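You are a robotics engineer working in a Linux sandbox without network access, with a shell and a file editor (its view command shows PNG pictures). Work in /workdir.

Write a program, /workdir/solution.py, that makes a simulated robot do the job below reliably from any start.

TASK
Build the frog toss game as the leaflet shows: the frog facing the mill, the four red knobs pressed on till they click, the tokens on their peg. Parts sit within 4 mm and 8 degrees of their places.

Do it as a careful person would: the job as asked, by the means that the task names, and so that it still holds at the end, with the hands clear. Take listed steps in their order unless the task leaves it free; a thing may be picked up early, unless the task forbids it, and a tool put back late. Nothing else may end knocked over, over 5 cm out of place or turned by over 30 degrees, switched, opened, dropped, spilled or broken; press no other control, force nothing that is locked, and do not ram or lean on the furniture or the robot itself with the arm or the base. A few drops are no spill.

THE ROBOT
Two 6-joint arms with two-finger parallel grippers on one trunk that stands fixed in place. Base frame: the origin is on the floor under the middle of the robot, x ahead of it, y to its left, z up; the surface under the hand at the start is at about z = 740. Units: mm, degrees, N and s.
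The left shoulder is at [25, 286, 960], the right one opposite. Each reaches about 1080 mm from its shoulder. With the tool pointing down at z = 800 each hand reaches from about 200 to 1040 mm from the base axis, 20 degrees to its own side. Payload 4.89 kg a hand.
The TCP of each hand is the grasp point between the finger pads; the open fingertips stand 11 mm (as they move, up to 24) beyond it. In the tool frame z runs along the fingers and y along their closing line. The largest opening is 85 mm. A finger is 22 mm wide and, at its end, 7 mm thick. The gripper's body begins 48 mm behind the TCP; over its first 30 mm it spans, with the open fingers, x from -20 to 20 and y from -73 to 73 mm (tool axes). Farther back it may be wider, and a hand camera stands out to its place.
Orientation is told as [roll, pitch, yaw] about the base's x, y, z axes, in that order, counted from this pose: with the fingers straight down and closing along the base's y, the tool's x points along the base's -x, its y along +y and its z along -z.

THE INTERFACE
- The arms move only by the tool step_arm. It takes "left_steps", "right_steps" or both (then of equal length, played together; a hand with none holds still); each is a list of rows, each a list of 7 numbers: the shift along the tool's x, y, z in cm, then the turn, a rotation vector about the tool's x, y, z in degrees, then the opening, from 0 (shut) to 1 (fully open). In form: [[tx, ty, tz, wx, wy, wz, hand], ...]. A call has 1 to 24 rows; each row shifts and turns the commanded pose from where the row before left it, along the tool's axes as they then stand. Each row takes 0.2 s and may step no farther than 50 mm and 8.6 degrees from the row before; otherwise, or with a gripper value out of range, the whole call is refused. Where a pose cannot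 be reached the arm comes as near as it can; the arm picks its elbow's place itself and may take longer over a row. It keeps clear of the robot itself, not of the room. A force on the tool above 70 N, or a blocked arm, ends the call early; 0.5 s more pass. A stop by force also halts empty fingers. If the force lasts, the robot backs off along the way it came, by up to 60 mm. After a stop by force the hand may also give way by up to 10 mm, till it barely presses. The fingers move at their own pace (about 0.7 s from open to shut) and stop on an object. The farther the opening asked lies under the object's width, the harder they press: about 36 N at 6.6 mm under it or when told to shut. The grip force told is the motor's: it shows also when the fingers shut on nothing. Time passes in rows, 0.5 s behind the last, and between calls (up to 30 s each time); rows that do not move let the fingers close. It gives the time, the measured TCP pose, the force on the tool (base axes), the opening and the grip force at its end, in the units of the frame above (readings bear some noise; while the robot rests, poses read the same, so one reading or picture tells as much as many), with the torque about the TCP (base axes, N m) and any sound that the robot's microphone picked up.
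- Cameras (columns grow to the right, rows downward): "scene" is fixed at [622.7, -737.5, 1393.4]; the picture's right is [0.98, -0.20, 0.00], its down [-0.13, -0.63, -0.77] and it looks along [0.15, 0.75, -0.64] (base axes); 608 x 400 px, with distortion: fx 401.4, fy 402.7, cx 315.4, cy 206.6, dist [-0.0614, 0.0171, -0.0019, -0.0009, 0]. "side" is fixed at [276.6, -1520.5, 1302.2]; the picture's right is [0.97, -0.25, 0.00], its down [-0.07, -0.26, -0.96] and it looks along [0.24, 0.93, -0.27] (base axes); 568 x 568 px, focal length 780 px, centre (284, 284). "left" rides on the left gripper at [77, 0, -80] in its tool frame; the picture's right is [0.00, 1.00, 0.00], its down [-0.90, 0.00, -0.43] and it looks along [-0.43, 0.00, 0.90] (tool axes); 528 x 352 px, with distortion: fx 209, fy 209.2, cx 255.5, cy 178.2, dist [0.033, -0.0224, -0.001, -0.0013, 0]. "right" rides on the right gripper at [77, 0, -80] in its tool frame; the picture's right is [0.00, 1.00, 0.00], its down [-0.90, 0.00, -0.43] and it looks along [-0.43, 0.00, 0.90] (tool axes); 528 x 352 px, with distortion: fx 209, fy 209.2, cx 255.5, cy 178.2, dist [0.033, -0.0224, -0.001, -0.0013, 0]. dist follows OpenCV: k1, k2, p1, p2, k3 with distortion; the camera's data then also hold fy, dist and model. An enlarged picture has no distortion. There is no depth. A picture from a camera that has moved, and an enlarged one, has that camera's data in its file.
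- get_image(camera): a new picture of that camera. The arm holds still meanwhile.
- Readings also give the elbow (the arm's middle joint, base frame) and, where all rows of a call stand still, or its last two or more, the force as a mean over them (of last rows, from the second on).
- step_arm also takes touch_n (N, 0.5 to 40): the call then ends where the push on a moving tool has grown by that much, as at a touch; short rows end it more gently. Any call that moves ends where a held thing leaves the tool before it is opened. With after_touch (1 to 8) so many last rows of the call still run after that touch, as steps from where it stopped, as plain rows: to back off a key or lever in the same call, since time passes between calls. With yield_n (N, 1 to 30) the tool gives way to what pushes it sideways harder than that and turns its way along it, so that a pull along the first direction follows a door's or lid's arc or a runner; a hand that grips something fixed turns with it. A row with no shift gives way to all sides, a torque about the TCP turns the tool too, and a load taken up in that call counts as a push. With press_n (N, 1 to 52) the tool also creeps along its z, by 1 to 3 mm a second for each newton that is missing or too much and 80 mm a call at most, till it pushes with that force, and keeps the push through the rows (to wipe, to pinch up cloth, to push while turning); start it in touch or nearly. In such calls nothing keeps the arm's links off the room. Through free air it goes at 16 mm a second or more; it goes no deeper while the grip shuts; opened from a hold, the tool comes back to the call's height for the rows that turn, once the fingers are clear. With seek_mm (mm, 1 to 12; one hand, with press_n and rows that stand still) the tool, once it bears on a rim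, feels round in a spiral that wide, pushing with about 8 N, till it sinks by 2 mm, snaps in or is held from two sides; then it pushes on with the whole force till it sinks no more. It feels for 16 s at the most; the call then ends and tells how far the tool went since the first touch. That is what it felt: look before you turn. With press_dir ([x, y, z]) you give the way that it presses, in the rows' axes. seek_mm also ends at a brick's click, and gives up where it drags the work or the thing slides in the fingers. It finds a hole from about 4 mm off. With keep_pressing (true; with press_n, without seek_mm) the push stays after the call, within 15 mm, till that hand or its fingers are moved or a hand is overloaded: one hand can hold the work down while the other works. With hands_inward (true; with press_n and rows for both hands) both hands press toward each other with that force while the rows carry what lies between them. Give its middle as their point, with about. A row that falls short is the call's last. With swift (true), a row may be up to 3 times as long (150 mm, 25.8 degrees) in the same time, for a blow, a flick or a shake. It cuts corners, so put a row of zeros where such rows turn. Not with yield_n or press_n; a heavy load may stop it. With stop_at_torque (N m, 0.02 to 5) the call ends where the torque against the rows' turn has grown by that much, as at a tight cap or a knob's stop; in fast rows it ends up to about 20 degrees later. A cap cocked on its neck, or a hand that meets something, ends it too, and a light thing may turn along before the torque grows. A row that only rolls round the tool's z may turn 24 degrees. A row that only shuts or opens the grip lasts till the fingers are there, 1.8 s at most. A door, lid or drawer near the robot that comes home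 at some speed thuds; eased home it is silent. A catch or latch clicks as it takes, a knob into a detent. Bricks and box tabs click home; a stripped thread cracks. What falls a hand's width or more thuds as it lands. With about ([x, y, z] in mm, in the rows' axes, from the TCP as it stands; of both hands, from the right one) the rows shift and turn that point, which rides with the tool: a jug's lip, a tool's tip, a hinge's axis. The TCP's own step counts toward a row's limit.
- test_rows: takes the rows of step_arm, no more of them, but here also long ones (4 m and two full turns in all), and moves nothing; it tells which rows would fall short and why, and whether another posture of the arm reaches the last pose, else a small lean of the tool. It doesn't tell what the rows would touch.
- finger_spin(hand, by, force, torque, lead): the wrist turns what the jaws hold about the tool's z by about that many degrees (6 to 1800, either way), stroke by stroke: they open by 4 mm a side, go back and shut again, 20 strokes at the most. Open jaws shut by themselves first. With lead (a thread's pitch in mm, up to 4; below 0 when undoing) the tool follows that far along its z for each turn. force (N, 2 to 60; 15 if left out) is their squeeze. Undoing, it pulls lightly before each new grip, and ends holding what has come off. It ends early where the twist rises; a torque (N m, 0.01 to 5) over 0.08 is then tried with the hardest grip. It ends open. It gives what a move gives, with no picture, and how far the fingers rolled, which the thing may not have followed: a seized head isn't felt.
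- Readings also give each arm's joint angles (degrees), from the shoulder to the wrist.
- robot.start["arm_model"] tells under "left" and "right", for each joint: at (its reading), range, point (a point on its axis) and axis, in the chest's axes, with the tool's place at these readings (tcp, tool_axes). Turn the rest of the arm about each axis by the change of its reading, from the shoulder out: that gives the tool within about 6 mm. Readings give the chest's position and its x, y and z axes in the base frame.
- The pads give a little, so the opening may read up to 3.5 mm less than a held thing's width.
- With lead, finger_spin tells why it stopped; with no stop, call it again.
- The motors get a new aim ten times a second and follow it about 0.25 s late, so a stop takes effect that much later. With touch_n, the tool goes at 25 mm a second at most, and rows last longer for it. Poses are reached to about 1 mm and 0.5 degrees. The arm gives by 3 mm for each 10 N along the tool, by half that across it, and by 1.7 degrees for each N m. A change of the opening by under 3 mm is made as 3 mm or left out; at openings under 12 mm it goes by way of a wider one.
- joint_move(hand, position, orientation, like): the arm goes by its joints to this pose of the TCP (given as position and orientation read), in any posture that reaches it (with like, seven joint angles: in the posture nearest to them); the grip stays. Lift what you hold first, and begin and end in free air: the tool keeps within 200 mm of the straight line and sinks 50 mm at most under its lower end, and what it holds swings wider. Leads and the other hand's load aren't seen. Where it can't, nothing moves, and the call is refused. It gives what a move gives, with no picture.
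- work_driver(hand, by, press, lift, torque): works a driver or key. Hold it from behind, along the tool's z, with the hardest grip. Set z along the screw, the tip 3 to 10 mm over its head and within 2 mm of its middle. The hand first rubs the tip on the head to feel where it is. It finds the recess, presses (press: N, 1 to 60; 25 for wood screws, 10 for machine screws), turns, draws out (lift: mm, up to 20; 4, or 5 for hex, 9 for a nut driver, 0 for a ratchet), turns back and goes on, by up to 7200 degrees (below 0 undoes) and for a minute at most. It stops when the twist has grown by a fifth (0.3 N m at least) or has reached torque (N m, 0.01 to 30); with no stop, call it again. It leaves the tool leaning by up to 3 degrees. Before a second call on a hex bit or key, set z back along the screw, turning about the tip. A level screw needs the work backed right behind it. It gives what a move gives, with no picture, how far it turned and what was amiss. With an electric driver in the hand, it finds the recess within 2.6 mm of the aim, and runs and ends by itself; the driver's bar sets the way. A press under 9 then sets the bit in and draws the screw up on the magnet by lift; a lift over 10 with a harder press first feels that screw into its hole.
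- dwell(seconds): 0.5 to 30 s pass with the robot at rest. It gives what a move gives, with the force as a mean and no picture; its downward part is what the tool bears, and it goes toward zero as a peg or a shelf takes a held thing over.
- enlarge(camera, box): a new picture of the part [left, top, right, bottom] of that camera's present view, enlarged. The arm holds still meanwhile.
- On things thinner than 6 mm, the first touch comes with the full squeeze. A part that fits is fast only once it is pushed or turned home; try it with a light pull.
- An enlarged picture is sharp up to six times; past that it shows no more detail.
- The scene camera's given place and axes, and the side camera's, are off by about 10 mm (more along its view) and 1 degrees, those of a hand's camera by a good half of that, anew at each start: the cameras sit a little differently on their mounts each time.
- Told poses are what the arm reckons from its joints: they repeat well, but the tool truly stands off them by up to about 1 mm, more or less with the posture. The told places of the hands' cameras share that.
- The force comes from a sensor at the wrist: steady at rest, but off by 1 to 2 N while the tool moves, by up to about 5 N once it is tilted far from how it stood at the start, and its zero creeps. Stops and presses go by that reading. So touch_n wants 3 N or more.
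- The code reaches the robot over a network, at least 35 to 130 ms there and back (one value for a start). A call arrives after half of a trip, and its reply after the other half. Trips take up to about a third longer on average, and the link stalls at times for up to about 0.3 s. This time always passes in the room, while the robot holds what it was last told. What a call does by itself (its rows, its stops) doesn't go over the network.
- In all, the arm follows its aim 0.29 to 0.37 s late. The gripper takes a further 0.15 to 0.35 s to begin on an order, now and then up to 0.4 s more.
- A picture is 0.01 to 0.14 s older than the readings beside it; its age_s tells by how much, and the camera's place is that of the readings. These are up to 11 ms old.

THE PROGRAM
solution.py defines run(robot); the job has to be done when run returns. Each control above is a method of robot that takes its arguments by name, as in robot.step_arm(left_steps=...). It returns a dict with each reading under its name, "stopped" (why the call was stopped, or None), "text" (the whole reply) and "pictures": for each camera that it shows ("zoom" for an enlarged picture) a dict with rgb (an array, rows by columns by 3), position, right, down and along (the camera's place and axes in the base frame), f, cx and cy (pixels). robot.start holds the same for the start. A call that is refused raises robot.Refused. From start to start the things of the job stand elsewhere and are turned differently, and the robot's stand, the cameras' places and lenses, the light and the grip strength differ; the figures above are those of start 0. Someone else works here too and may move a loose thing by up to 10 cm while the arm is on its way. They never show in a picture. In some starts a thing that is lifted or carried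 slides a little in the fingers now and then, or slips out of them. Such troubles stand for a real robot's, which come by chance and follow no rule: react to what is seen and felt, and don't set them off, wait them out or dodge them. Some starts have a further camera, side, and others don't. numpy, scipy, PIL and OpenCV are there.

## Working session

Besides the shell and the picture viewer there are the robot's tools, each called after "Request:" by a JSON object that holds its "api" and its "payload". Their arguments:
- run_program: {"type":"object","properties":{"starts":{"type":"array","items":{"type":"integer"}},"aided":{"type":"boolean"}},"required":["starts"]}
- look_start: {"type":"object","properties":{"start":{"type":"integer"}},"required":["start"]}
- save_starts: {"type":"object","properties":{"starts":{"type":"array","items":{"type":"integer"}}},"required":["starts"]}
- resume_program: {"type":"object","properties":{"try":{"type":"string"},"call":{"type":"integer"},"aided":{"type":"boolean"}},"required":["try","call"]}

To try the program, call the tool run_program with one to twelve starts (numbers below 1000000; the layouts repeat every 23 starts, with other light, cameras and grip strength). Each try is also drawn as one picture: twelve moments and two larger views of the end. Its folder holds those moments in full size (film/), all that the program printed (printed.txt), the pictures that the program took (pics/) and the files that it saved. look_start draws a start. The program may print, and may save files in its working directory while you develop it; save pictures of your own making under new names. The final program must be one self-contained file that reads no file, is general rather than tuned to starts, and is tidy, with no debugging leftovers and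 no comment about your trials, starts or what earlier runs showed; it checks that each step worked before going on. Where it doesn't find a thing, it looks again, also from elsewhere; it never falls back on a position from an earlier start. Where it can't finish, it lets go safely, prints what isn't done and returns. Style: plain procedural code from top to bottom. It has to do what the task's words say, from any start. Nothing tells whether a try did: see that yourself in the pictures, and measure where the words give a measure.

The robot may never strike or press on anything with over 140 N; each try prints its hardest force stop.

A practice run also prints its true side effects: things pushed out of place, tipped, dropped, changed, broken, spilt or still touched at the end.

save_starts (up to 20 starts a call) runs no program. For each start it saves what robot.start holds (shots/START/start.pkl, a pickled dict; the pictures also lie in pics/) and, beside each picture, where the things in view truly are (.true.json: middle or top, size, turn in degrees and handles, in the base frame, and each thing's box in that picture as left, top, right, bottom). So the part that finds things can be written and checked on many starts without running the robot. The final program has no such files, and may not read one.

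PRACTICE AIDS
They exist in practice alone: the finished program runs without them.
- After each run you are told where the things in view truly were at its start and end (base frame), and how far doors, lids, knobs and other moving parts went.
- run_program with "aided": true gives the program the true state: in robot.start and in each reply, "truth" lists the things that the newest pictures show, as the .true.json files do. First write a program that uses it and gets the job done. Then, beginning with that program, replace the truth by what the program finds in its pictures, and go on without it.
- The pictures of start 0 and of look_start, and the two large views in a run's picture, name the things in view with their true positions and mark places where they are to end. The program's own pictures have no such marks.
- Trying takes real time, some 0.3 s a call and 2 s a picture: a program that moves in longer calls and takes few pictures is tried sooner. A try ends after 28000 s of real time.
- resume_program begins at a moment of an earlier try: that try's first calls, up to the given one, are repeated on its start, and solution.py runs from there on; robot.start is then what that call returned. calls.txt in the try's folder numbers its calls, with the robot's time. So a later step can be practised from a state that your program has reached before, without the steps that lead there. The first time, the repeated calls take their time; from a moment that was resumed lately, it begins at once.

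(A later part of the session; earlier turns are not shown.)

```bash
cd /workdir; cat src/c_arm.py src/d_eye.py src/e_fit.py
```

```text
# ---------------------------------------------------------------- the arms

MIRROR = {"left": np.array([1.0, 1, 1]), "right": np.array([1.0, -1, 1])}
SHOULDER = np.array([60.0, 420.0, 960.0])
UPPER_ARM, FOREARM, SIDEWAYS, WRIST, HAND = 425.0, 392.1, 134.0, 100.0, 242.1
CAMERA = pose((77, 0, -80), np.array([(0, 1, 0), (-0.9026, 0, -0.4304), (-0.4304, 0, 0.9026)]).T)


def wrist_axes(swing, lean):
    """Directions out along the arm's plane, across it, and along the middle wrist joint."""
    out = np.stack([np.cos(swing), np.sin(swing), 0 * swing], -1)
    return out, np.cross(Z, out), out * np.cos(lean)[..., None] + Z * np.sin(lean)[..., None]


def posture(hand, T):
    """How the arm stands for tool poses: the angles that set the tool's axes, its joints, and what it has to spare."""
    z, x = T[..., :3, 2] * MIRROR[hand], T[..., :3, 0] * MIRROR[hand]
    w = T[..., :3, 3] * MIRROR[hand] - HAND * z - SHOULDER
    swing = np.arctan2(w[..., 1], w[..., 0]) + np.arcsin(SIDEWAYS / np.maximum(norm(w[..., :2]), SIDEWAYS))
    lean = np.arctan2(z[..., 0] * np.cos(swing) + z[..., 1] * np.sin(swing), -z[..., 2])
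    out, across, e = wrist_axes(swing, lean)
    side = np.arcsin(np.clip((z * across).sum(-1), -1, 1))
    roll = np.arctan2(-(x * np.cross(e, z)).sum(-1), -(x * e).sum(-1))
    end = w - WRIST * e + SIDEWAYS * across
    bend = np.arccos(np.clip((norm(end) ** 2 - UPPER_ARM ** 2 - FOREARM ** 2) / (2 * UPPER_ARM * FOREARM), -1, 1))
    rise = np.arctan2((end * out).sum(-1), end[..., 2]) - np.arctan2(FOREARM * np.sin(bend), UPPER_ARM + FOREARM * np.cos(bend))
    elbow = UPPER_ARM * (out * np.sin(rise)[..., None] + Z * np.cos(rise)[..., None])
    joints = np.stack([0 * w, elbow, end, w - WRIST * e, w], -2)
    limits = [814 - norm(end), norm(end) - 300, 172 - np.degrees(abs(roll)), 68 - np.degrees(abs(side)),
              85 - np.degrees(abs(lean)), 265 - np.degrees(rise + bend + lean)]
    return SimpleNamespace(angles=np.stack([swing, lean, side, roll], -1), joints=(joints + SHOULDER) * MIRROR[hand],
                           spare=np.min(limits, 0))


def tool_axes(hand, angles):
    swing, lean, side, roll = np.moveaxis(angles, -1, 0)
    out, across, e = wrist_axes(swing, lean)
    z = np.cross(across, e) * np.cos(side)[..., None] + across * np.sin(side)[..., None]
    x = -e * np.cos(roll)[..., None] - np.cross(e, z) * np.sin(roll)[..., None]
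    x, z = x * MIRROR[hand], z * MIRROR[hand]
    return np.stack([x, np.cross(z, x), z], -1)


def fingertip(gap):
    """How far the fingertips stand beyond the TCP."""
    return 24 - 57.15 + np.sqrt(57.15 ** 2 - (gap / 2 - 6.2) ** 2)


def gripper_balls(gap):
    """Balls (x, y, z, radius) that cover the gripper, in its own frame."""
    y, z = gap / 2, fingertip(gap)
    knuckle = np.array([np.interp(gap, (0, 38, 85), v) for v in ((56, 62, 63), (-66, -77, -90))])
    finger = [grid((-6.8, 0, 6.8), (y + 2, y + 5), z - 2, 2), grid((-9, -3, 3, 9), (y + 2, y + 5), z - 5, 2),
              grid((-7.5, 0, 7.5), y + 3.5, z - np.array([10, 16, 23, 30]), 3.6),
              grid((-7.5, 0, 7.5), y + 9.5, z - np.array([10.5, 18, 28, 38]), 4),
              grid((-11, 0, 11), y + 25, z - 49, 8), grid((-11, 0, 11), y + 10, z - 46, 8),
              grid((-10, 10), (y + 25 + knuckle[0]) / 2, (z - 49 + knuckle[1]) / 2, 10), grid((-10, 10), *knuckle, 11),
              grid((-11, 11), y / 2 + 12, z / 2 - 50, 9), grid((-10, 10), (0, 17), -58, 12), grid(0, 22, -80, 25)]
    body = [(0, 0, -120, 48), (-44, 0, -97, 19), (-44, 0, -116, 19), (81, 0, -100, 27), (52, 0, -114, 18)]
    return np.vstack(finger + [f * (1, -1, 1, 1) for f in finger] + [body])


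def arm_balls(hand, T, gap):
    """Centres and radii of balls that cover the arm and its gripper."""
    shoulder, elbow, end, wrist1, wrist2 = np.moveaxis(posture(hand, T).joints, -2, 0)
    links = [(shoulder, elbow, (0.6, 1.0), 150), (elbow, end, (0.3, 0.5, 0.7, 0.85, 1.05), 66), (end, wrist1, (0.5, 1, 1.2), 62),
             (wrist1, wrist2, (0.5, 1, 1.15), 62), (wrist2, T[..., :3, 3], (-0.1, 0.17, 0.33), 56)]
    centres = np.stack([a + s * (b - a) for a, b, shares, _ in links for s in shares], -2)
    radii = [radius for *_, shares, radius in links for _ in shares]
    gripper = gripper_balls(gap)
    return np.concatenate([centres, carry(T, gripper[:, :3])], -2), np.r_[radii, gripper[:, 3]]


def tool(hand):
    axes = Rotation.from_euler("xyz", world.now[hand + "_orientation"], degrees=True).as_matrix()
    return pose(world.now[hand + "_position"], axes * (-1, 1, -1))


def finger_gap(hand):
    return world.now[hand + "_finger_gap"]


def robot_balls():
    return [np.concatenate(part) for part in zip(*[arm_balls(hand, tool(hand), finger_gap(hand)) for hand in HANDS])]


def sweep(hand, A, B, fine=1):
    """Tool poses from A to B, a row apart: the TCP goes straight while the wrist's joints turn evenly."""
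    a, b = posture(hand, A).angles, posture(hand, B).angles
    axes = tool_axes(hand, np.linspace(a, b, 21))
    turning = 20 * norm(turn_of(axes[1:] @ axes[:-1].transpose(0, 2, 1))).max()
    count = fine * int(max(norm(B[:3, 3] - A[:3, 3]) / 45, turning / 7.5) + 1)
    return pose(np.linspace(A[:3, 3], B[:3, 3], count + 1), tool_axes(hand, np.linspace(a, b, count + 1)))[1:]


def follow(hand, path, **options):
    """Moves the tool through poses and lets it come to rest. Tells why it was stopped, if it was."""
    steps = inv(np.array([world.aim[hand], *path[:-1]])) @ np.array(path)
    rows = np.vstack([np.c_[steps[:, :3, 3] / 10, turn_of(steps[:, :3, :3])], np.zeros((2, 6))])
    rows = np.c_[rows, np.full(len(rows), world.opening[hand] / 85)].tolist()
    for first in range(0, len(rows), 24):
        world.now = world.robot.step_arm(**{hand + "_steps": rows[first:first + 24]}, **options)
        if world.now["stopped"]:
            break
    shift, twist = tool(hand)[:3, 3] - path[-1][:3, 3], turn_of(tool(hand)[:3, :3] @ path[-1][:3, :3].T)
    arrived = not world.now["stopped"] and norm(shift) < 1.3 and norm(twist) < 0.7
    world.aim[hand] = pose(path[-1][:3, 3] + shift / 6, turn(twist / 6) @ path[-1][:3, :3]) if arrived else tool(hand)
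    return world.now["stopped"]


def set_fingers(hand, gap):
    world.opening[hand] = float(np.clip(gap, 0, 85))
    follow(hand, [world.aim[hand]])


# ---------------------------------------------------------------- pictures

LENS = SimpleNamespace(f=209.0, centre=np.array([255.5, 178.2]), size=np.array([528, 352]))


def enlarge(hand, middle, zoom):
    """An enlarged picture about a pixel of the hand camera's view."""
    size = np.ceil(LENS.size / zoom)
    corner = np.clip(middle - size / 2, 0, LENS.size - size).round()
    told = world.robot.enlarge(camera=hand, box=[int(v) for v in (*corner, *(corner + size))])["pictures"]["zoom"]
    axes = Rotation.from_matrix(np.c_[told["right"], told["down"], told["along"]] @ CAMERA[:3, :3].T).as_matrix()
    T = pose(world.now[hand + "_position"], axes)
    return SimpleNamespace(rgb=told["rgb"], soft=cv2.GaussianBlur(told["rgb"], (0, 0), 0.7), f=told["f"], hand=hand, tool=T,
                           centre=np.array([told["cx"], told["cy"]]) - 0.5, eye=T @ world.mount[hand], balls=robot_balls(), masks={})


def project(picture, points):
    seen = (points - picture.eye[:3, 3]) @ picture.eye[:3, :3]
    return seen[..., :2] / np.maximum(seen[..., 2:], 1) * picture.f + picture.centre


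def rays(picture, pixels):
    return np.c_[(pixels - picture.centre) / picture.f, np.ones(len(pixels))]


def station(target, azimuth, tilt, distance, roll=0.0):
    """The tool pose that has a target in the clear part of the camera's view, seen along an azimuth."""
    view = turn(Z * azimuth) @ turn(Y * -tilt)
    axes = view @ turn(Z * roll) @ turn(Y * 10) * (-1, 1, -1)
    return pose(target + view @ Z * distance - axes @ CAMERA[:3, 3], axes)


def sample(image, pixels, border=cv2.BORDER_CONSTANT):
    """Values of an image at pixel places of any shape."""
    flat = np.asarray(pixels, np.float32).reshape(-1, 2)
    padded = np.pad(flat, ((0, -len(flat) % 256 + 256), (0, 0))).reshape(-1, 256, 2)
    values = cv2.remap(image, padded, None, cv2.INTER_LINEAR, borderMode=border)
    return values.reshape(-1, *image.shape[2:])[:len(flat)].reshape(*pixels.shape[:-1], *image.shape[2:])


def stations_of(pictures):
    """The pictures, grouped by the place that they were taken from."""
    groups = {}
    for picture in pictures:
        groups.setdefault((picture.hand, *picture.tool[:3, 3]), []).append(picture)
    return list(groups.values())


# ---------------------------------------------------------------- how a camera sits on its hand

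def grain_features(pictures):
    """Features of the wood's grain from one station: places on the table, descriptors, and rays in the camera."""
    step, low, size = 0.8, np.array([450.0, pictures[0].tool[1, 3] - 560]), (900, 1400)
    top, wood = np.full(size[::-1], 128, np.uint8), np.zeros(size[::-1], np.uint8)
    for picture in pictures:
        rgb = picture.rgb.astype(np.float32) + 4
        grey = np.log(rgb.sum(2))
        grey = np.clip(128 + 500 * (grey - cv2.GaussianBlur(grey, (0, 0), 9)), 0, 255).astype(np.uint8)
        plane = np.c_[X * step, Y * step, (*low, TABLE) - picture.eye[:3, 3]]
        warp = np.c_[X * picture.f, Y * picture.f, (*picture.centre, 1)] @ picture.eye[:3, :3].T @ plane
        for source, target in ((grey, top), (np.uint8(rgb[..., 0] > 1.3 * rgb[..., 2]), wood)):
            cv2.warpPerspective(source, warp, size, target, cv2.WARP_INVERSE_MAP | cv2.INTER_LINEAR, cv2.BORDER_TRANSPARENT)
    sift = cv2.SIFT_create(4000, contrastThreshold=0.012, enable_precise_upscale=True)
    upright = {key.pt: cv2.KeyPoint(*key.pt, key.size, 0, 0, key.octave) for key in sift.detect(top, cv2.erode(wood, np.ones((9, 9))))}
    keys, descriptors = sift.compute(top, list(upright.values()))
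    places = low + step * np.array([key.pt for key in keys])
    return places, descriptors, unit(carry(inv(pictures[0].eye), np.c_[places, np.full(len(places), TABLE)]))


def matching_rays(a, b):
    """Pairs of rays to the same features from two stations. A match counts if those around it agree."""
    near = np.zeros((len(a[0]), len(b[0])), np.uint8)
    close = cKDTree(a[0]).sparse_distance_matrix(cKDTree(b[0]), 35, output_type="ndarray")
    near[close["i"], close["j"]] = 1
    pairs = np.array([(p[0].queryIdx, p[0].trainIdx) for p in cv2.BFMatcher().knnMatch(a[1], b[1], 2, near)
                      if len(p) == 2 and p[0].distance < min(0.85 * p[1].distance, 280)], int).reshape(-1, 2)
    motion = np.c_[a[0][pairs[:, 0]] / 50, b[0][pairs[:, 1]] - a[0][pairs[:, 0]]]
    pairs = pairs[cKDTree(motion).query_ball_point(motion, 1.2, return_length=True) > 3]
    pairs = pairs[::len(pairs) // 80 + 1]
    return np.c_[a[2][pairs[:, 0]], b[2][pairs[:, 1]]]


def calibrate(pictures):
    """Corrects the cameras' mounts so that rays to matching features meet, and do so on the table, deck or tray."""
    stations = stations_of(pictures)
    features = [grain_features(group) for group in stations]
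    matches = np.array([(i, j, *rays) for (i, a), (j, b) in itertools.combinations(enumerate(features), 2)
                        for rays in matching_rays(a, b)]).reshape(-1, 8)
    ends = matches[:, :2].astype(int).T
    tools = np.array([group[0].tool for group in stations])
    hands = np.array([HANDS.index(group[0].hand) for group in stations])
    if np.bincount(hands[ends.ravel()], minlength=2).min() < 100:
        raise Trouble("too little grain is in view to check the cameras")
    levels = np.array([TABLE, TABLE + 12, TRAY])

    def cameras(x):
        moves = pose(x.reshape(-1, 6)[:, :3], turn(x.reshape(-1, 6)[:, 3:]))
        mounts, arms, own = CAMERA @ moves[:2], moves[2:4], moves[4:]
        return mounts, shifted(tools @ own @ mounts[hands], arms[hands, :3, 3])

    def misses(x):
        eyes = cameras(x)[1]
        a, b = (np.einsum("nij,nj->ni", eyes[k, :3, :3], ray) for k, ray in zip(ends, (matches[:, 2:5], matches[:, 5:])))
        start, across = eyes[ends[0], :3, 3], np.cross(a, b)
        base = eyes[ends[1], :3, 3] - start
        height = start[:, 2] + a[:, 2] * (np.cross(base, b) * across).sum(1) / norm(across) ** 2
        level = levels[abs(height[:, None] - levels).argmin(1)]
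        return np.array([(base * unit(across)).sum(1), (height - level) * norm(across) / 2])

    spreads = np.repeat([(8, 0.6)] * 2 + [(0.5, 1)] * 2 + [(0.35, 0.035)] * len(stations), 3)
    x = np.zeros(len(spreads))
    for scale in (16, 8, 4, 2, 1, 0.7, 0.5, 0.4, 0.4):
        now = misses(x)
        weights = (np.cumprod(1 / (1 + (now / scale) ** 2), 0) * [[1], [scale < 1]]).ravel() / 0.6
        slopes = np.array([(misses(x + 1e-5 * e) - now).ravel() / 1e-5 for e in np.eye(len(x))]).T.clip(-50, 50) * weights[:, None]
        x -= np.linalg.solve(slopes.T @ slopes + np.diag(spreads ** -2), slopes.T @ (now.ravel() * weights) + x / spreads ** 2)
    mounts, eyes = cameras(x)
    world.mount = dict(zip(HANDS, mounts))
    for group, eye in zip(stations, eyes):
        for picture in group:
            picture.eye = eye
    return x, misses(x), hands[ends]


# ---------------------------------------------------------------- fitting shapes to the edges in pictures

LOOSE, STANDING = (np.eye(3), (4, 4, 2, 4, 4, 12)), (np.eye(3), (8, 8, 0.01, 0.005, 0.005, 5))


def in_frame(picture, points, border=4):
    pixels = project(picture, points)
    return ((pixels > border) & (pixels < np.array(picture.rgb.shape[1::-1]) - border)).all(-1)


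def passing(eye, points, centres):
    """How near the sight lines to points pass each of the centres."""
    ahead = unit(points - eye) @ (centres - eye).T
    along = np.clip(ahead, 0, norm(points - eye)[:, None])
    return np.sqrt(abs(norm(centres - eye) ** 2 - 2 * along * ahead + along ** 2))


def middle_of(thing):
    return point(thing.T, thing.model.middle)


def unhidden(eye, points, things, balls):
    """Which points neither the things nor the robot's balls hide from the eye."""
    centres, radii = balls
    apart = norm(centres - eye) > radii
    free = (passing(eye, points, centres[apart]) > radii[apart]).all(1)
    near = passing(eye, points, np.reshape([middle_of(thing) for thing in things], (-1, 3)))
    for thing, gaps in zip(things, near.T):
        some = free & (gaps < thing.model.radius)
        if some.any():
            back = inv(thing.T)
            free[some] = ~hidden_by(thing.model.rough, carry(back, points[some]), point(back, eye), -0.3)
    return free


def outline(thing, picture):
    """The points of a thing's edges that show in a picture, and the stretch of edge that each stands for."""
    model, eye = thing.model, picture.eye[:3, 3]
    own_eye = point(inv(thing.T), eye)
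    front = [((own_eye - model.at) * normals).sum(1) > 0 for normals in (model.n1, model.n2)]
    i = np.flatnonzero((front[0] != front[1]) | model.sharp & front[0])
    i = i[in_frame(picture, carry(thing.T, model.at[i]))]
    stride = len(i) // 330 + 1
    i = i[::stride]
    i = i[~hidden_by(model, model.at[i], own_eye, -0.05)]
    i = i[unhidden(eye, carry(thing.T, model.at[i]), [other for other in world.things if other is not thing], picture.balls)]
    return carry(thing.T, model.at[i]), stride * model.along[i] @ thing.T[:3, :3].T


def nearest_edges(picture, pixels, normals, reach):
    """How far along their normals the likeliest edges lie from pixels, and how clear they are (0 to 1)."""
    steps = np.arange(-reach - 2, reach + 3)
    lines = pixels[:, None] + steps[:, None] * normals[:, None]
    sideways = 1.4 * normals[:, None, ::-1] * (1, -1)
    rgb = sample(picture.soft, np.array([lines - sideways, lines, lines + sideways]), cv2.BORDER_REPLICATE).mean(0, dtype=np.float32)
    tones = rgb @ np.float32([(1 / 3, 1.5, 0), (1 / 3, -1.5, -1.5), (1 / 3, 0, 1.5)])
    slope = norm(tones[:, 2:] - tones[:, :-2])
    level = (tones[:, 4:, 0] + tones[:, :-4, 0]) / 2 + 25
    before, here, after = slope[:, :-2] / level, slope[:, 1:-1] / level, slope[:, 2:] / level
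    merit = np.sqrt(here) * (here >= before) * (here > after) * np.exp(-1.4 * (steps[2:-2] / reach) ** 2)
    best = np.arange(len(pixels)), merit.argmax(1)
    offsets = steps[2:-2][best[1]] + (before - after)[best] / np.minimum(2 * (before - 2 * here + after)[best], -1e-6)
    return offsets.clip(-reach - 1, reach + 1), np.minimum(here[best] / 0.15, 1) * (merit[best] > 0)


def crowding(picture, points, stretches):
    """How many pixels beside each edge point the next edge of the same thing runs."""
    pixels = project(picture, points).astype(np.float32)
    tangents = 10 * (project(picture, points + stretches / 10) - pixels).astype(np.float32)
    along, across = unit(tangents), unit(tangents)[:, ::-1] * (1, -1)
    ahead, aside = (abs(v @ pixels.T - (v * pixels).sum(1)[:, None]) for v in (along, across))
    beside = (ahead < 0.7 * norm(tangents)[:, None]) & (aside > 0.4) & (abs(along @ along.T) > 0.9)
    return np.where(beside, aside, np.inf).min(1, initial=np.inf)


def edge_terms(picture, points, stretches, crowded, reach):
    """For edge points: pixels to the edge found, its clearness, its variance, its length in mm, and pixels per mm of motion."""
    pixels, axes = project(picture, points), picture.eye[:3, :3]
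    tangents = 10 * (project(picture, points + stretches / 10) - pixels)
    normals = unit(tangents)[:, ::-1] * (1, -1)
    scale = picture.f / ((points - picture.eye[:3, 3]) @ axes[:, 2])
    slopes = scale[:, None] * np.c_[normals, -(normals * (pixels - picture.centre)).sum(1) / picture.f] @ axes.T
    reach = int(np.clip(reach * scale.mean(), 3, 45))
    variances = 0.25 + (0.12 * scale) ** 2 + np.where(crowded < 1.3 * reach + 1, crowded, 0) ** 2 / 2
    return np.c_[*nearest_edges(picture, pixels, normals, reach), variances, norm(tangents) / scale, slopes]


def fit(things, spreads, pictures, reach=4.0):
    """Moves things so that their edges fall on those in the pictures. Tells what share of each one's edges is found.

    A spread says how far a thing may be off: (axes, mm along them and degrees about them). Each station may be a little off too.
    """
    stations = stations_of(pictures)
    size = 6 * (len(things) + len(stations))
    prior = np.diag(np.tile(np.repeat((0.6, 0.08), 3) ** -2, size // 6))
    for k, (axes, sigmas) in enumerate(spreads):
        both = np.kron(np.eye(2), axes)
        prior[6 * k:6 * k + 6, 6 * k:6 * k + 6] = both / np.square(sigmas) @ both.T
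    x, starts, centres = np.zeros(size), [thing.T for thing in things], [middle_of(thing) for thing in things]
    seen, found = {}, np.zeros(len(things))
    for stage, span in enumerate(np.geomspace(reach, 0.6, 5)):
        tables = [np.zeros((0, 6 + size))]
        for (k, thing), (s, group) in itertools.product(enumerate(things), enumerate(stations, len(things))):
            eye = group[0].eye
            moved = shifted(turned_about(eye, x[6 * s + 3:6 * s + 6], eye[:3, 3]), x[6 * s:6 * s + 3])
            terms = [np.zeros((0, 10))]
            for picture in group:
                if stage % 2 == 0:
                    edges = outline(thing, picture)
                    seen[k, id(picture)] = inv(thing.T), *edges, crowding(picture, *edges)
                back, points, stretches, crowded = seen[k, id(picture)]
                if len(points) > 4:
                    points, view = carry(thing.T @ back, points), SimpleNamespace(**{**vars(picture), "eye": moved})
                    terms.append(np.c_[edge_terms(view, points, stretches, crowded, span), points])
            terms, slopes, points = np.split(np.vstack(terms), (4, 7), 1)
            rows = np.zeros((len(points), size))
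            rows[:, 6 * k:6 * k + 6] = np.c_[slopes, np.radians(np.cross(points - centres[k], slopes))]
            rows[:, 6 * s:6 * s + 6] = -np.c_[slopes, np.radians(np.cross(points - eye[:3, 3], slopes))]
            terms[:, 3] /= max(2.5, terms[:, 3].sum() / 100)
            tables.append(np.c_[np.full(len(points), k), terms, norm(slopes), rows])
        table = np.vstack(tables)
        (owner, offsets, clearness, variances, weights, scale), rows = table[:, :6].T, table[:, 6:]
        step = np.zeros(size)
        for share in (0.6, 0.4, 0.3, 0.25):
            agree = 1 / (1 + ((offsets - rows @ step) / np.maximum(share * span * scale, 0.8)) ** 2) ** 2
            weighted = rows.T * (weights * clearness * agree / variances)
            step = np.linalg.solve(weighted @ rows + prior, weighted @ offsets - prior @ x)
        x += step
        for thing, start, centre, move in zip(things, starts, centres, x.reshape(-1, 6)):
            thing.T = shifted(turned_about(start, move[3:], centre), move[:3])
        hits = np.minimum(2 * clearness, 1) * (abs(offsets - rows @ step) < np.maximum(0.3 * scale, 0.8))
        found = np.array([(weights * hits)[owner == k].sum() / (weights[owner == k].sum() + 3) for k in range(len(things))])
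    return found
```

```bash
cd /workdir; cat src/f_find.py src/g_plan.py
```

```text
# ---------------------------------------------------------------- finding things by their colour

def coloured(picture, colour):
    """How well each pixel fits a colour of the game (0 to 255)."""
    if colour not in picture.masks:
        red, green, blue = cv2.split(np.log(picture.soft + np.float32(3)))
        u, v, light = red - green, blue - green, np.maximum(np.maximum(red, green), blue)
        around = cv2.resize(cv2.medianBlur(np.uint8(light[::4, ::4] * 45), 31), light.shape[::-1]) / np.float32(45)
        margin = {"red": lambda: u + 0.55 * v - 0.33,
                  "blue": lambda: np.minimum(v - 0.12, -u - 0.05),
                  "green": lambda: np.minimum(-u - 0.14, 0.1 - v),
                  "brass": lambda: np.minimum(-0.27 - v - 1.9 * u, u + 0.1),
                  "black": lambda: np.minimum((around - light - 0.55) / 2, 0.15 + 0.2 * (around - light - 0.6) - np.maximum(abs(u - 0.08), abs(v + 0.2) / 2)),
                  "white": lambda: np.minimum(0.1 - np.maximum(abs(u - 0.02), abs(v + 0.03)), (light - 4.4) / 3)}[colour]()
        picture.masks[colour] = np.uint8(np.clip(0.5 + margin / 0.12, 0, 1) * 255)
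    return picture.masks[colour]


PLAN = SimpleNamespace(low=np.array([400.0, -600.0]), size=(270, 460), step=3.0)


def plan_view(picture, image, height):
    """An image of the picture's size, as it falls on a level plane."""
    plane = np.c_[X * PLAN.step, Y * PLAN.step, (*PLAN.low, height) - picture.eye[:3, 3]]
    warp = np.c_[X * picture.f, Y * picture.f, (*picture.centre, 1)] @ picture.eye[:3, :3].T @ plane
    return cv2.warpPerspective(image, warp, PLAN.size, flags=cv2.WARP_INVERSE_MAP | cv2.INTER_LINEAR)


def seen_from(group, points):
    seen = np.any([in_frame(picture, points, 1) for picture in group], 0)
    seen[seen] = unhidden(group[0].eye[:3, 3], points[seen], world.things, group[0].balls)
    return seen


def colour_volume(group, colour, heights):
    """What one station shows of a colour on level planes, by x, y and height."""
    return np.dstack([np.max([plan_view(picture, coloured(picture, colour), height) for picture in group], 0).T for height in heights])


def colour_spots(pictures, colour):
    """Places, not taken by known things, at which the stations agree on a patch of a colour; the surest come first."""
    heights, stations = np.arange(TABLE + 5, TABLE + 110, 6), stations_of(pictures)
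    volumes = [colour_volume(group, colour, heights) for group in stations]
    votes = ndimage.uniform_filter(np.sum(volumes, 0, np.float32) / 255, (3, 3, 1))
    cells = np.argwhere((votes > 1.3) & (votes == ndimage.maximum_filter(votes, (5, 5, 3))))
    places = np.c_[PLAN.low + PLAN.step * cells[:, :2], heights[cells[:, 2]]]
    seen = np.array([seen_from(group, places) for group in stations])
    ayes = (seen * np.array([volume[tuple(cells.T)] / 255 for volume in volumes])).sum(0)
    merit = ayes / (seen.sum(0) + 1.2)
    around = ndimage.uniform_filter(votes, (29, 29, 1))[tuple(cells.T)] / votes[tuple(cells.T)]
    return places[merit > 0.45][np.argsort((around - 1.5 * merit)[merit > 0.45])]


def ground(places, things):
    """The height of the highest surface at each of some places (x, y)."""
    heights = np.arange(TABLE + 0.5, TABLE + 150)
    columns = np.array([(x, y, z) for x, y in places for z in heights])
    filled = np.zeros(len(columns), bool)
    for thing in things:
        if norm(middle_of(thing)[:2] - places).min() < thing.model.radius:
            filled |= distance_to(thing.model.rough, carry(inv(thing.T), columns)) < 0
    return np.maximum((filled.reshape(len(places), -1) * (heights + 0.5)).max(1), TABLE)


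@functools.cache
def coloured_body(kind):
    """The centre of a part's coloured body, and points spread through it, counted from there."""
    points, depth = bulk(kind)
    points = spread(points[(depth < -0.6) & (abs(points[:, 0]) < (20.5 if kind == "mill" else np.inf))][:5000], 520)
    return points.mean(0), np.float32(points - points.mean(0))


def colour_patches(pictures, colour, place, cell):
    """For the nearest stations, the view around a place in cells of a size: 1 has the colour, -1 has not, 0 is hidden."""
    patches = []
    for group in sorted(stations_of(pictures), key=lambda group: norm(group[0].eye[:3, 3] - place) / group[0].f):
        back = group[0].eye[:3, 3] - place
        axes = turn(turn_onto(Z, back))
        points = place + np.c_[grid(*[np.arange(-40, 41) * cell] * 2), np.zeros(81 * 81)] @ axes.T
        group = [picture for picture in group if in_frame(picture, points[::7]).any()]
        if len(patches) < 8 and any(in_frame(picture, place) for picture in group):
            blurred = points + grid((-0.35, 0.35), (-0.35, 0.35), 0)[:, None] @ axes.T * cell
            fits = np.max([sample(coloured(picture, colour), project(picture, blurred)) for picture in group], (0, 1))
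            nearer = points.reshape(81, 81, 3)[1::3, 1::3].reshape(-1, 3)
            seen = seen_from(group, nearer + unit(group[0].eye[:3, 3] - nearer) * np.maximum(place[2] + 3 - nearer[:, 2:], 0) * 1.5)
            values = (fits.reshape(81, 81) / 127.5 - 1) * np.kron(seen.reshape(27, 27), np.ones((3, 3)))
            patches.append(SimpleNamespace(values=np.float32(values.T), axes=np.float32(axes), distance=np.float32(norm(back))))
    return patches


def silhouette_scores(body, turns, shifts, patches, cell):
    """How much of the colour the silhouette of a body covers, by turn and shift, as a share of its own area."""
    scores, areas = 0, 1
    for patch in patches:
        seen = body @ (np.float32(turns).transpose(0, 2, 1) @ patch.axes)
        cells = (seen[..., :2] / (cell - seen[..., 2:] * (cell / patch.distance)) + 14).astype(int).clip(0, 27)
        silhouettes = np.zeros((len(turns), 28 * 28), np.float32)
        silhouettes[np.arange(len(turns))[:, None], cells[..., 0] * 28 + cells[..., 1]] = 1
        places = grid(*[np.arange(28) + 26.5] * 2) + (shifts @ patch.axes)[:, None, :2] / cell
        values = sample(patch.values, places)
        scores, areas = scores + silhouettes @ values.T, areas + silhouettes.mean(0) @ (0.2 + 0.8 * abs(values).mean(0))
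    return scores / areas


def likely_poses(pictures, kind, place):
    """The poses of a part near a place whose silhouettes fit its colour best, with a score for each."""
    centre, body = coloured_body(kind)
    cell = float(norm(body).max()) / 11
    anyhow, resting = Rotation.random(350, 0).as_matrix(), (ANY_TURN[:, None] @ resting_poses(kind)).reshape(-1, 4, 4)
    patches, shifts = colour_patches(pictures, COLOURS[kind], place, cell), grid(*[np.arange(-5, 6) * 2 * cell] * 3)
    if len(patches) < 2:
        return []
    scores = silhouette_scores(body, anyhow[:120], shifts, patches, cell)
    place = place + shifts[np.sort(scores, 0)[-10:].mean(0).argmax()]
    patches, shifts = colour_patches(pictures, COLOURS[kind], place, cell), grid(*[np.arange(-4, 5) * 0.8 * cell] * 3)
    levels = np.unique(ground(place[:2] + grid((-12, 0, 12), (-12, 0, 12)), world.things))
    turns, guesses = np.vstack([resting[:, :3, :3], anyhow]), []
    for scatter in (0, 7):
        scores = silhouette_scores(body, turns, shifts, patches, cell)
        lowest = (turns[:, 2] @ (SHAPES[kind].corners - centre).T).min(1)[:, None] + (place + shifts)[:, 2]
        scores -= 0.05 * np.maximum(TABLE - lowest - 0.4 * cell, 0) / cell
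        if not scatter:
            scores[:len(resting)] += 0.04 * (abs(lowest[:len(resting), :, None] - levels).min(2) < 0.5 * cell)
        best = np.argsort(-scores.max(1))[:30]
        guesses += [(scores[k].max(), pose(place + shifts[scores[k].argmax()] - turns[k] @ centre, turns[k])) for k in best]
        turns = turn(np.random.default_rng(0).normal(0, 6, (300, 3))) @ np.repeat(turns[best], 10, 0)
    chosen = []
    for score, T in sorted(guesses, key=lambda guess: -guess[0]):
        if len(chosen) < 5 and all(apartness(kind, T, other) > 0.1 * SHAPES[kind].radius for _, other in chosen):
            chosen.append((score, T))
    return chosen


def apartness(kind, A, B):
    """How far a part's surface in one pose stands off from that in another."""
    return np.sort(distance_to(SHAPES[kind].rough, carry(inv(A) @ B, SHAPES[kind].dots)))[-4]


def best_pictures(pictures, place, count):
    """For the stations that show a place largest, the picture of each that has it nearest its middle."""
    shown = [min(group, key=lambda picture: norm(project(picture, place) - LENS.size / 2))
             for group in stations_of(pictures)]
    shown = [picture for picture in shown if in_frame(picture, place, -10)]
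    return sorted(shown, key=lambda picture: norm(picture.eye[:3, 3] - place) / picture.f)[:count]


def plausible(thing):
    """Whether a thing rests on something without being sunk into it."""
    dots = carry(thing.T, thing.model.dots)
    gaps = [distance_to(other.model.rough, carry(inv(other.T), dots)) for other in world.things
            if norm(middle_of(other) - middle_of(thing)) < other.model.radius + thing.model.radius]
    gaps = np.sort(np.min([dots[:, 2] - TABLE] + gaps, 0))
    return bool(gaps[0] < 6 and gaps[22] > -2.5)


def recognise(pictures, kinds, place):
    """The part, of some kinds that share a colour, that the pictures show at a place; None if there is none."""
    results = []
    for kind in kinds:
        guesses = likely_poses(pictures, kind, place)
        for score, T in guesses:
            if score > max(guesses[0][0] - 0.12, 0.33):
                thing = new_thing(kind, T)
                for reach in (3.5, 2):
                    found = fit([thing], [LOOSE], best_pictures(pictures, middle_of(thing), 7), reach)[0]
                thing.found = found
                results += [(found + score / 2, found, score, thing)] * plausible(thing)
                if found > 0.7 and kind != "knob":
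                    break
    world.log = results
    merit, found, score, thing = max(results, key=lambda result: result[0], default=(0, 0, 0, None))
    return thing if found > 0.42 and merit > 0.72 else None


def find_by_colour(pictures, kinds):
    """Adds missing parts of these kinds to the known things, as far as the pictures show them."""
    for colour in dict.fromkeys(COLOURS[kind] for kind in kinds if missing(kind)):
        tried = []
        for place in colour_spots(pictures, colour):
            wanted = [kind for kind in kinds if COLOURS[kind] == colour and missing(kind)]
            taken = any(distance_to(thing.model.rough, carry(inv(thing.T), [place]))[0] < (10 if thing.kind in wanted + kinds else 2)
                        for thing in world.things)
            if wanted and not taken and len(tried) < 14 and all(norm(place - other) > 14 for other in tried):
                tried.append(place)
                thing = recognise(pictures, wanted, place)
                world.logs.append((place, thing, world.log))
                world.things += [thing] if thing else []


def all_of(kind):
    return [thing for thing in world.things if thing.kind == kind]


def missing(kind):
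    return COUNTS[kind] - len(all_of(kind))


# ---------------------------------------------------------------- finding flat-topped things by their outline

def level_edges(pictures, height):
    """A plan of the edges that all views put at the same place on a level: their strength by doubled angle."""
    total, count = np.zeros((*PLAN.size[::-1], 2), np.float32), np.full((*PLAN.size[::-1], 1), 1.5, np.float32)
    for picture in pictures:
        seen = cv2.erode(plan_view(picture, np.ones(picture.rgb.shape[:2], np.uint8), height), np.ones((5, 5)))
        left, top, width, depth = cv2.boundingRect(seen)
        part = np.s_[top:top + depth, left:left + width]
        if seen.any():
            logs = np.log(plan_view(picture, cv2.GaussianBlur(picture.rgb, (0, 0), 1.5), height)[part] + np.float32(15))
            dx, dy = (cv2.Sobel(logs, cv2.CV_32F, *order) for order in ((1, 0), (0, 1)))
            xx, xy, yy = ((a * b).sum(2) for a, b in ((dx, dx), (dx, dy), (dy, dy)))
            total[part] += np.dstack([xx - yy, 2 * xy]) * (seen[part] / (xx + yy + 0.8))[..., None]
            count[part] += seen[part][..., None]
    total /= count
    return total - cv2.GaussianBlur(total, (0, 0), 3)


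def match_outline(pictures, model, height):
    """The level moves that best lay a shape's edges at a height over the table on those in the pictures."""
    level = model.sharp & (abs(model.at[:, 2] - height) < 0.3) & (abs(model.along[:, 2]) < 0.1)
    points, along = (v[level, 0] + 1j * v[level, 1] for v in (model.at, model.along))
    half, best = int(abs(points).max() / PLAN.step) + 2, []
    edges = np.pad(level_edges(pictures, TABLE + height), ((half, half), (half, half), (0, 0)))
    for yaw in np.arange(0, 360, 2.5):
        spin = np.exp(1j * np.radians(yaw))
        stencil = np.zeros((2 * half + 1, 2 * half + 1), np.complex64)
        cells = np.round(np.array([(points * spin).imag, (points * spin).real]) / PLAN.step).astype(int) + half
        np.add.at(stencil, tuple(cells), -(along * spin) ** 2 / abs(along))
        scores = cv2.matchTemplate(edges, cv2.GaussianBlur(np.dstack([stencil.real, stencil.imag]), (0, 0), 0.7), cv2.TM_CCORR)
        _, score, _, cell = cv2.minMaxLoc(scores)
        best.append((score, yaw, *(PLAN.low + PLAN.step * np.array(cell))))
    peaks = sorted((row for k, row in enumerate(best) if row >= max(best[k - 1], best[(k + 1) % len(best)])), reverse=True)
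    return [pose((x, y, TABLE), turn(Z * yaw)) for score, yaw, x, y in peaks[:3] if score > 0.6 * peaks[0][0]]


def match_leaflet(pictures):
    """The poses at which the leaflet's white margins, and what is beside them, fit the pictures best."""
    heights = np.arange(12, 160, 21)
    white = np.sum([colour_volume(group, "white", TABLE + heights) for group in stations_of(pictures)], 0, np.float32)
    white, best = ndimage.uniform_filter(white, (2, 2, 1)), []
    marks = [(side * (210 - 8 * sign), 0.577 * (height - 4.7), level, sign)
             for level, height in enumerate(heights) for side in BOTH for sign in BOTH]
    marks = np.array(marks + [(x, 10 * sign - 4, 0, sign / 2) for x in range(-200, 201, 40) for sign in BOTH])
    for yaw in np.arange(-135, -45, 1.5):
        cells = np.round(marks[:, :3] @ turn(Z * yaw)[:2].T / PLAN.step).astype(int)
        scores = sum(sign * np.roll(white[..., int(level)], -cell, (0, 1)) for cell, (_, _, level, sign) in zip(cells, marks))
        best.append((scores.max(), yaw, *(PLAN.low + PLAN.step * np.array(np.unravel_index(scores.argmax(), scores.shape)))))
    return [pose((x, y, TABLE), turn(Z * yaw)) for _, yaw, x, y in sorted(best, reverse=True)[:3]]


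def showing(pictures, thing, count):
    """So many of the pictures that show a good part of a thing."""
    near = [picture for picture in pictures if in_frame(picture, carry(thing.T, thing.model.dots)).mean() > 0.1]
    return near[::len(near) // count + 1]


def add_standing(pictures, kind, guesses):
    """Adds the thing that stands on the table at the best of some guesses, with the parts that the pictures show in it."""
    results = []
    for T in guesses:
        thing = new_thing(kind, T)
        for reach in (7, 2.5):
            found = fit([thing], [STANDING], showing(pictures, thing, 12), reach)[0]
        results.append((found, thing.T))
    found, T = max(results, key=lambda result: result[0], default=(0, None))
    world.notes.append((kind, [round(float(r[0]), 2) for r in results]))
    if found > 0.5:
        parts = [new_thing(part, T @ pose(place)) for part, place in HOLDS.get(kind, [])]
        world.things += [new_thing(kind.replace("full ", ""), T)] + parts
        for part in parts:
            if fit([part], [(np.eye(3), (1, 1, 0.4, 0.5, 0.5, 1))], showing(pictures, part, 12), 2)[0] < 0.35:
                world.things.remove(part)


def find_everything(pictures):
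    for kind, height in (("cabinet", 50), ("deck", 12), ("tray", 16)):
        if not all_of(kind):
            add_standing(pictures, kind, match_outline(pictures, SHAPES[kind], height))
    if not all_of("rack"):
        slides = pose(grid((-4, 4), (-2.5, 2.5), 0))
        add_standing(pictures, "full rack", [T @ slide for T in match_outline(pictures, SHAPES["full rack"], 46) for slide in slides])
    if not all_of("leaflet"):
        add_standing(pictures, "leaflet", match_leaflet(pictures))
    find_by_colour(pictures, list(COLOURS))


# ---------------------------------------------------------------- room for the arms

def room(centres, radii, things, enough=15.0):
    """How far sets of balls stay from the table and from things; no more than enough is told."""
    flat, sizes = centres.reshape(-1, 3), np.broadcast_to(radii, centres.shape[:-1]).ravel()
    gaps = np.minimum(flat[:, 2] - sizes - TABLE, enough)
    for thing in things:
        corners = carry(thing.T, box(*zip(thing.model.low, thing.model.high)))
        near = np.arange(len(flat))
        for axis in (1, 0, 2):
            beyond = np.maximum(corners[:, axis].min() - flat[near, axis], flat[near, axis] - corners[:, axis].max())
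            near = near[beyond < sizes[near] + gaps[near]]
        if len(near):
            gaps[near] = np.minimum(gaps[near], distance_to(thing.model.rough, carry(inv(thing.T), flat[near])) - sizes[near])
    return gaps.reshape(centres.shape[:-1]).min(-1)


def arm_room(hand, T, gap, things, enough=15.0):
    """The same for an arm at tool poses. Its big links count as a little bigger than they are."""
    centres, radii = arm_balls(hand, T, gap)
    return room(centres, radii + np.minimum(radii * 0.2, 8) * (radii > 15), things, enough)


def arms_apart(hand, T, gap):
    """How far an arm at tool poses stays from the other arm."""
    centres, radii = arm_balls(hand, T, gap)
    others, sizes = arm_balls(OTHER[hand], tool(OTHER[hand]), finger_gap(OTHER[hand]))
    mine, theirs = radii > 7, sizes > 7
    return (norm(centres[..., mine, None, :] - others[theirs]) - radii[mine, None] - sizes[theirs]).min((-1, -2))


def obstacles(*but):
    return [thing for thing in world.things if all(thing is not other for other in but)]


def path_room(hand, path):
    """For each pose on a path, how clear the arm and what it holds stay; below zero where the arm cannot go."""
    held = world.held[hand]
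    things = obstacles(*world.held.values())
    gaps = np.minimum(arm_room(hand, path, finger_gap(hand), things), arms_apart(hand, path, finger_gap(hand)) - 12)
    if held:
        gaps = np.minimum(gaps, room(carry(path @ held.grip, held.model.dots), 3.0, things))
    return np.where(posture(hand, path).spare < -1, -99, gaps)


def route(hand, goal):
    """Tool poses that lead clear of everything to a goal, as low and direct as may be; None if none are found."""
    start = tool(hand)
    ends = path_room(hand, np.array([start, goal]))
    low, upright = max(start[2, 3], goal[2, 3]), np.array([1, 0.4, 0.4, 1])
    for rise, draw_in, right_up in itertools.product((None, 0, 30, 70, 130, 220), (0, 60, 160), (False, True)):
        stops = []
        for T in (start, goal) if rise is not None else ():
            inward = unit(SHOULDER * MIRROR[hand] - T[:3, 3]) * (draw_in, draw_in, 0)
            axes = tool_axes(hand, posture(hand, T).angles * upright) if right_up else T[:3, :3]
            stops.append(pose((*T[:2, 3], low + rise) + inward, axes))
        legs = list(zip([start] + stops, stops + [goal]))
        path = np.vstack([sweep(hand, A, B, 4) for A, B in legs])
        away = [norm(path[:, :3, 3] - T[:3, 3]) for T in (start, goal)]
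        if (path_room(hand, path) >= np.min([np.full(len(path), 10), *(ends[:, None] - 0.5 + np.array(away) / 8)], 0).clip(-5)).all():
            return np.vstack([sweep(hand, A, B) for A, B in legs])
    return None


# ---------------------------------------------------------------- ways to hold a part

PINCHES = {"long divider": [(Y, 6, grid((0, 30), 0, 28))],
           "short divider": [(Y, 6, grid((22, 40), 0, 28))],
           "deck": [(Y, 44, grid(0, 40, 21))],
           "knob": [(X, 18.6, grid(0, 0, (11, 14)))],
           "frog": [(X, 40.6, grid(0, (2, 8), 17)), (Y, 38.6, grid((-13, 13), 0, 14))],
           "back board": [(Y, 8, np.array([(x, 0, 76 - abs(x) / 5) for x in (0, -30, 30, -60, 60)]))],
           "post": [(X, 12, grid(0, 0, (25, 31))), (Y, 16, grid(0, 0, (25, 33)))],
           "mill": [(Y, 27.2, grid(0, 0, (0, 9)))],
           "bridge": [(Y, 14, np.array([(0, 0, 51), (18, 0, 44)])), (X, 58, grid(0, 0, 24))],
           "token": [(X, 32, grid(0, 0, 3.5))]}


@functools.cache
def grips(kind):
    """Tool poses in a part's frame that pinch it, their widths, and a cost for the less secure ones."""
    points, depth = bulk(kind)
    centre, found = points[depth < 0].mean(0), []
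    for axis, width, contacts in PINCHES[kind]:
        contact, lean, roll, deep, aside = grid(range(len(contacts)), range(0, 360, 15), (0, 180), (2.5, 5, 9, 14), (-6, 0, 6)).T
        contact = contacts[contact.astype(int)]
        axes = turn(lean[:, None] * axis) @ np.c_[np.cross(axis, -Z), axis, -Z] @ turn(roll[:, None] * Z)
        T = pose(contact, axes) @ pose(np.c_[aside, 0 * aside, deep - fingertip(width)])
        balls = gripper_balls(width + 1.5)
        gaps = distance_to(SHAPES[kind].rough, carry(T, balls[:, :3]).reshape(-1, 3)).reshape(len(T), -1) - balls[:, 3]
        costs = 2.5 / deep + abs(aside) / 15 + norm((contact - centre)[:, :2]) / 60
        found.append([v[(gaps.min(1) > -0.6) & (gaps[:, balls[:, 3] > 5].min(1) > 3)] for v in (T, np.full(len(T), width), costs)])
    return SimpleNamespace(**dict(zip(("T", "width", "cost"), map(np.concatenate, zip(*found)))))


def hold_costs(hand, kind, poses, chosen, things, own=()):
    """How awkward it is to hold a part with each chosen grip (columns) at each of its poses (rows); inf where it can't be."""
    grip, costs = grips(kind), np.full((len(poses), len(chosen)), np.inf)
    upward = poses[:, 2, :3] @ grip.T[chosen, :3, 2].T
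    rows, columns = np.nonzero((upward < -0.48) & (abs(poses[:, 2, :3] @ grip.T[chosen, :3, 1].T) < 0.5))
    T = poses[rows] @ grip.T[chosen[columns]]
    spare = np.minimum(posture(hand, T).spare, posture(hand, shifted(T, Z * 50)).spare)
    cost = (np.degrees(np.arccos(-T[:, 2, 2].clip(-1, 1))) / 35) ** 2 + 4 * T[:, 2, 1] ** 2 + np.maximum(1 - spare / 30, 0) ** 2
    for width in np.unique(grip.width):
        some = np.flatnonzero((spare > 2) & (grip.width[chosen[columns]] == width))
        for opening, rise, others, needed in ((0, 0, things, 0.8), (8, 0, things, 0.8), (8, 14, [*things, *own], 0.8)):
            gaps = np.concatenate([arm_room(hand, shifted(T[part], Z * rise), width + opening, others, 6)
                                   for part in np.array_split(some, len(some) // 1500 + 1)])
            cost[some] += 0.8 / np.maximum(gaps, needed)
            some = some[gaps > needed]
        costs[rows[some], columns[some]] = cost[some]
    return costs


def pick_costs(hand, part):
    """For each grip the least cost of taking a part where it is, and the pose of the part, among like ones, that has it."""
    poses = part.T @ SYMMETRIES[part.kind]
    costs = hold_costs(hand, part.kind, poses, np.arange(len(grips(part.kind).T)), obstacles(part), [part])
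    return costs.min(0) + grips(part.kind).cost, poses[costs.argmin(0)]


def plan_move(part, targets, extra=0.0):
    """The cheapest way for one hand to bring a part to one of some poses, each with an extra cost; None if there is none."""
    plans = []
    for hand in HANDS:
        picks, poses = pick_costs(hand, part)
        chosen = np.flatnonzero(picks < np.inf)
        costs = hold_costs(hand, part.kind, targets, chosen, obstacles(part)) * 1.5 + picks[chosen] + np.reshape(extra, (-1, 1))
        if (costs < np.inf).any():
            row, column = np.unravel_index(costs.argmin(), costs.shape)
            grip = chosen[column]
            plans.append(SimpleNamespace(cost=costs.min(), hand=hand, source=poses[grip], target=targets[row],
                                         grip=grips(part.kind).T[grip], width=grips(part.kind).width[grip]))
    return min(plans, key=lambda plan: plan.cost, default=None)


# ---------------------------------------------------------------- where the parts go

SEATS = {"long divider": [pose((0, 0, 8))], "short divider": [pose((0, 0, 8)) @ spun(90)], "deck": pose((0, 0, 50)) @ HALF_TURN,
         "knob": [pose((x, y, 12)) for x, y in CORNERS], "frog": [pose((0, 40, 18))], "back board": [pose((0, 88, 1))],
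         "post": [pose((x, -24, 1)) for x in (-37, 37)], "mill": [pose((0, -24, 37.5))],
         "bridge": [pose((x, -6, 1)) for x in (-80, 80)], "token": [pose((0, -75, z)) for z in (16, 23, 30)]}


def base_of(kind):
    return all_of("cabinet" if kind in ("long divider", "short divider", "deck") else "deck")[0]
```

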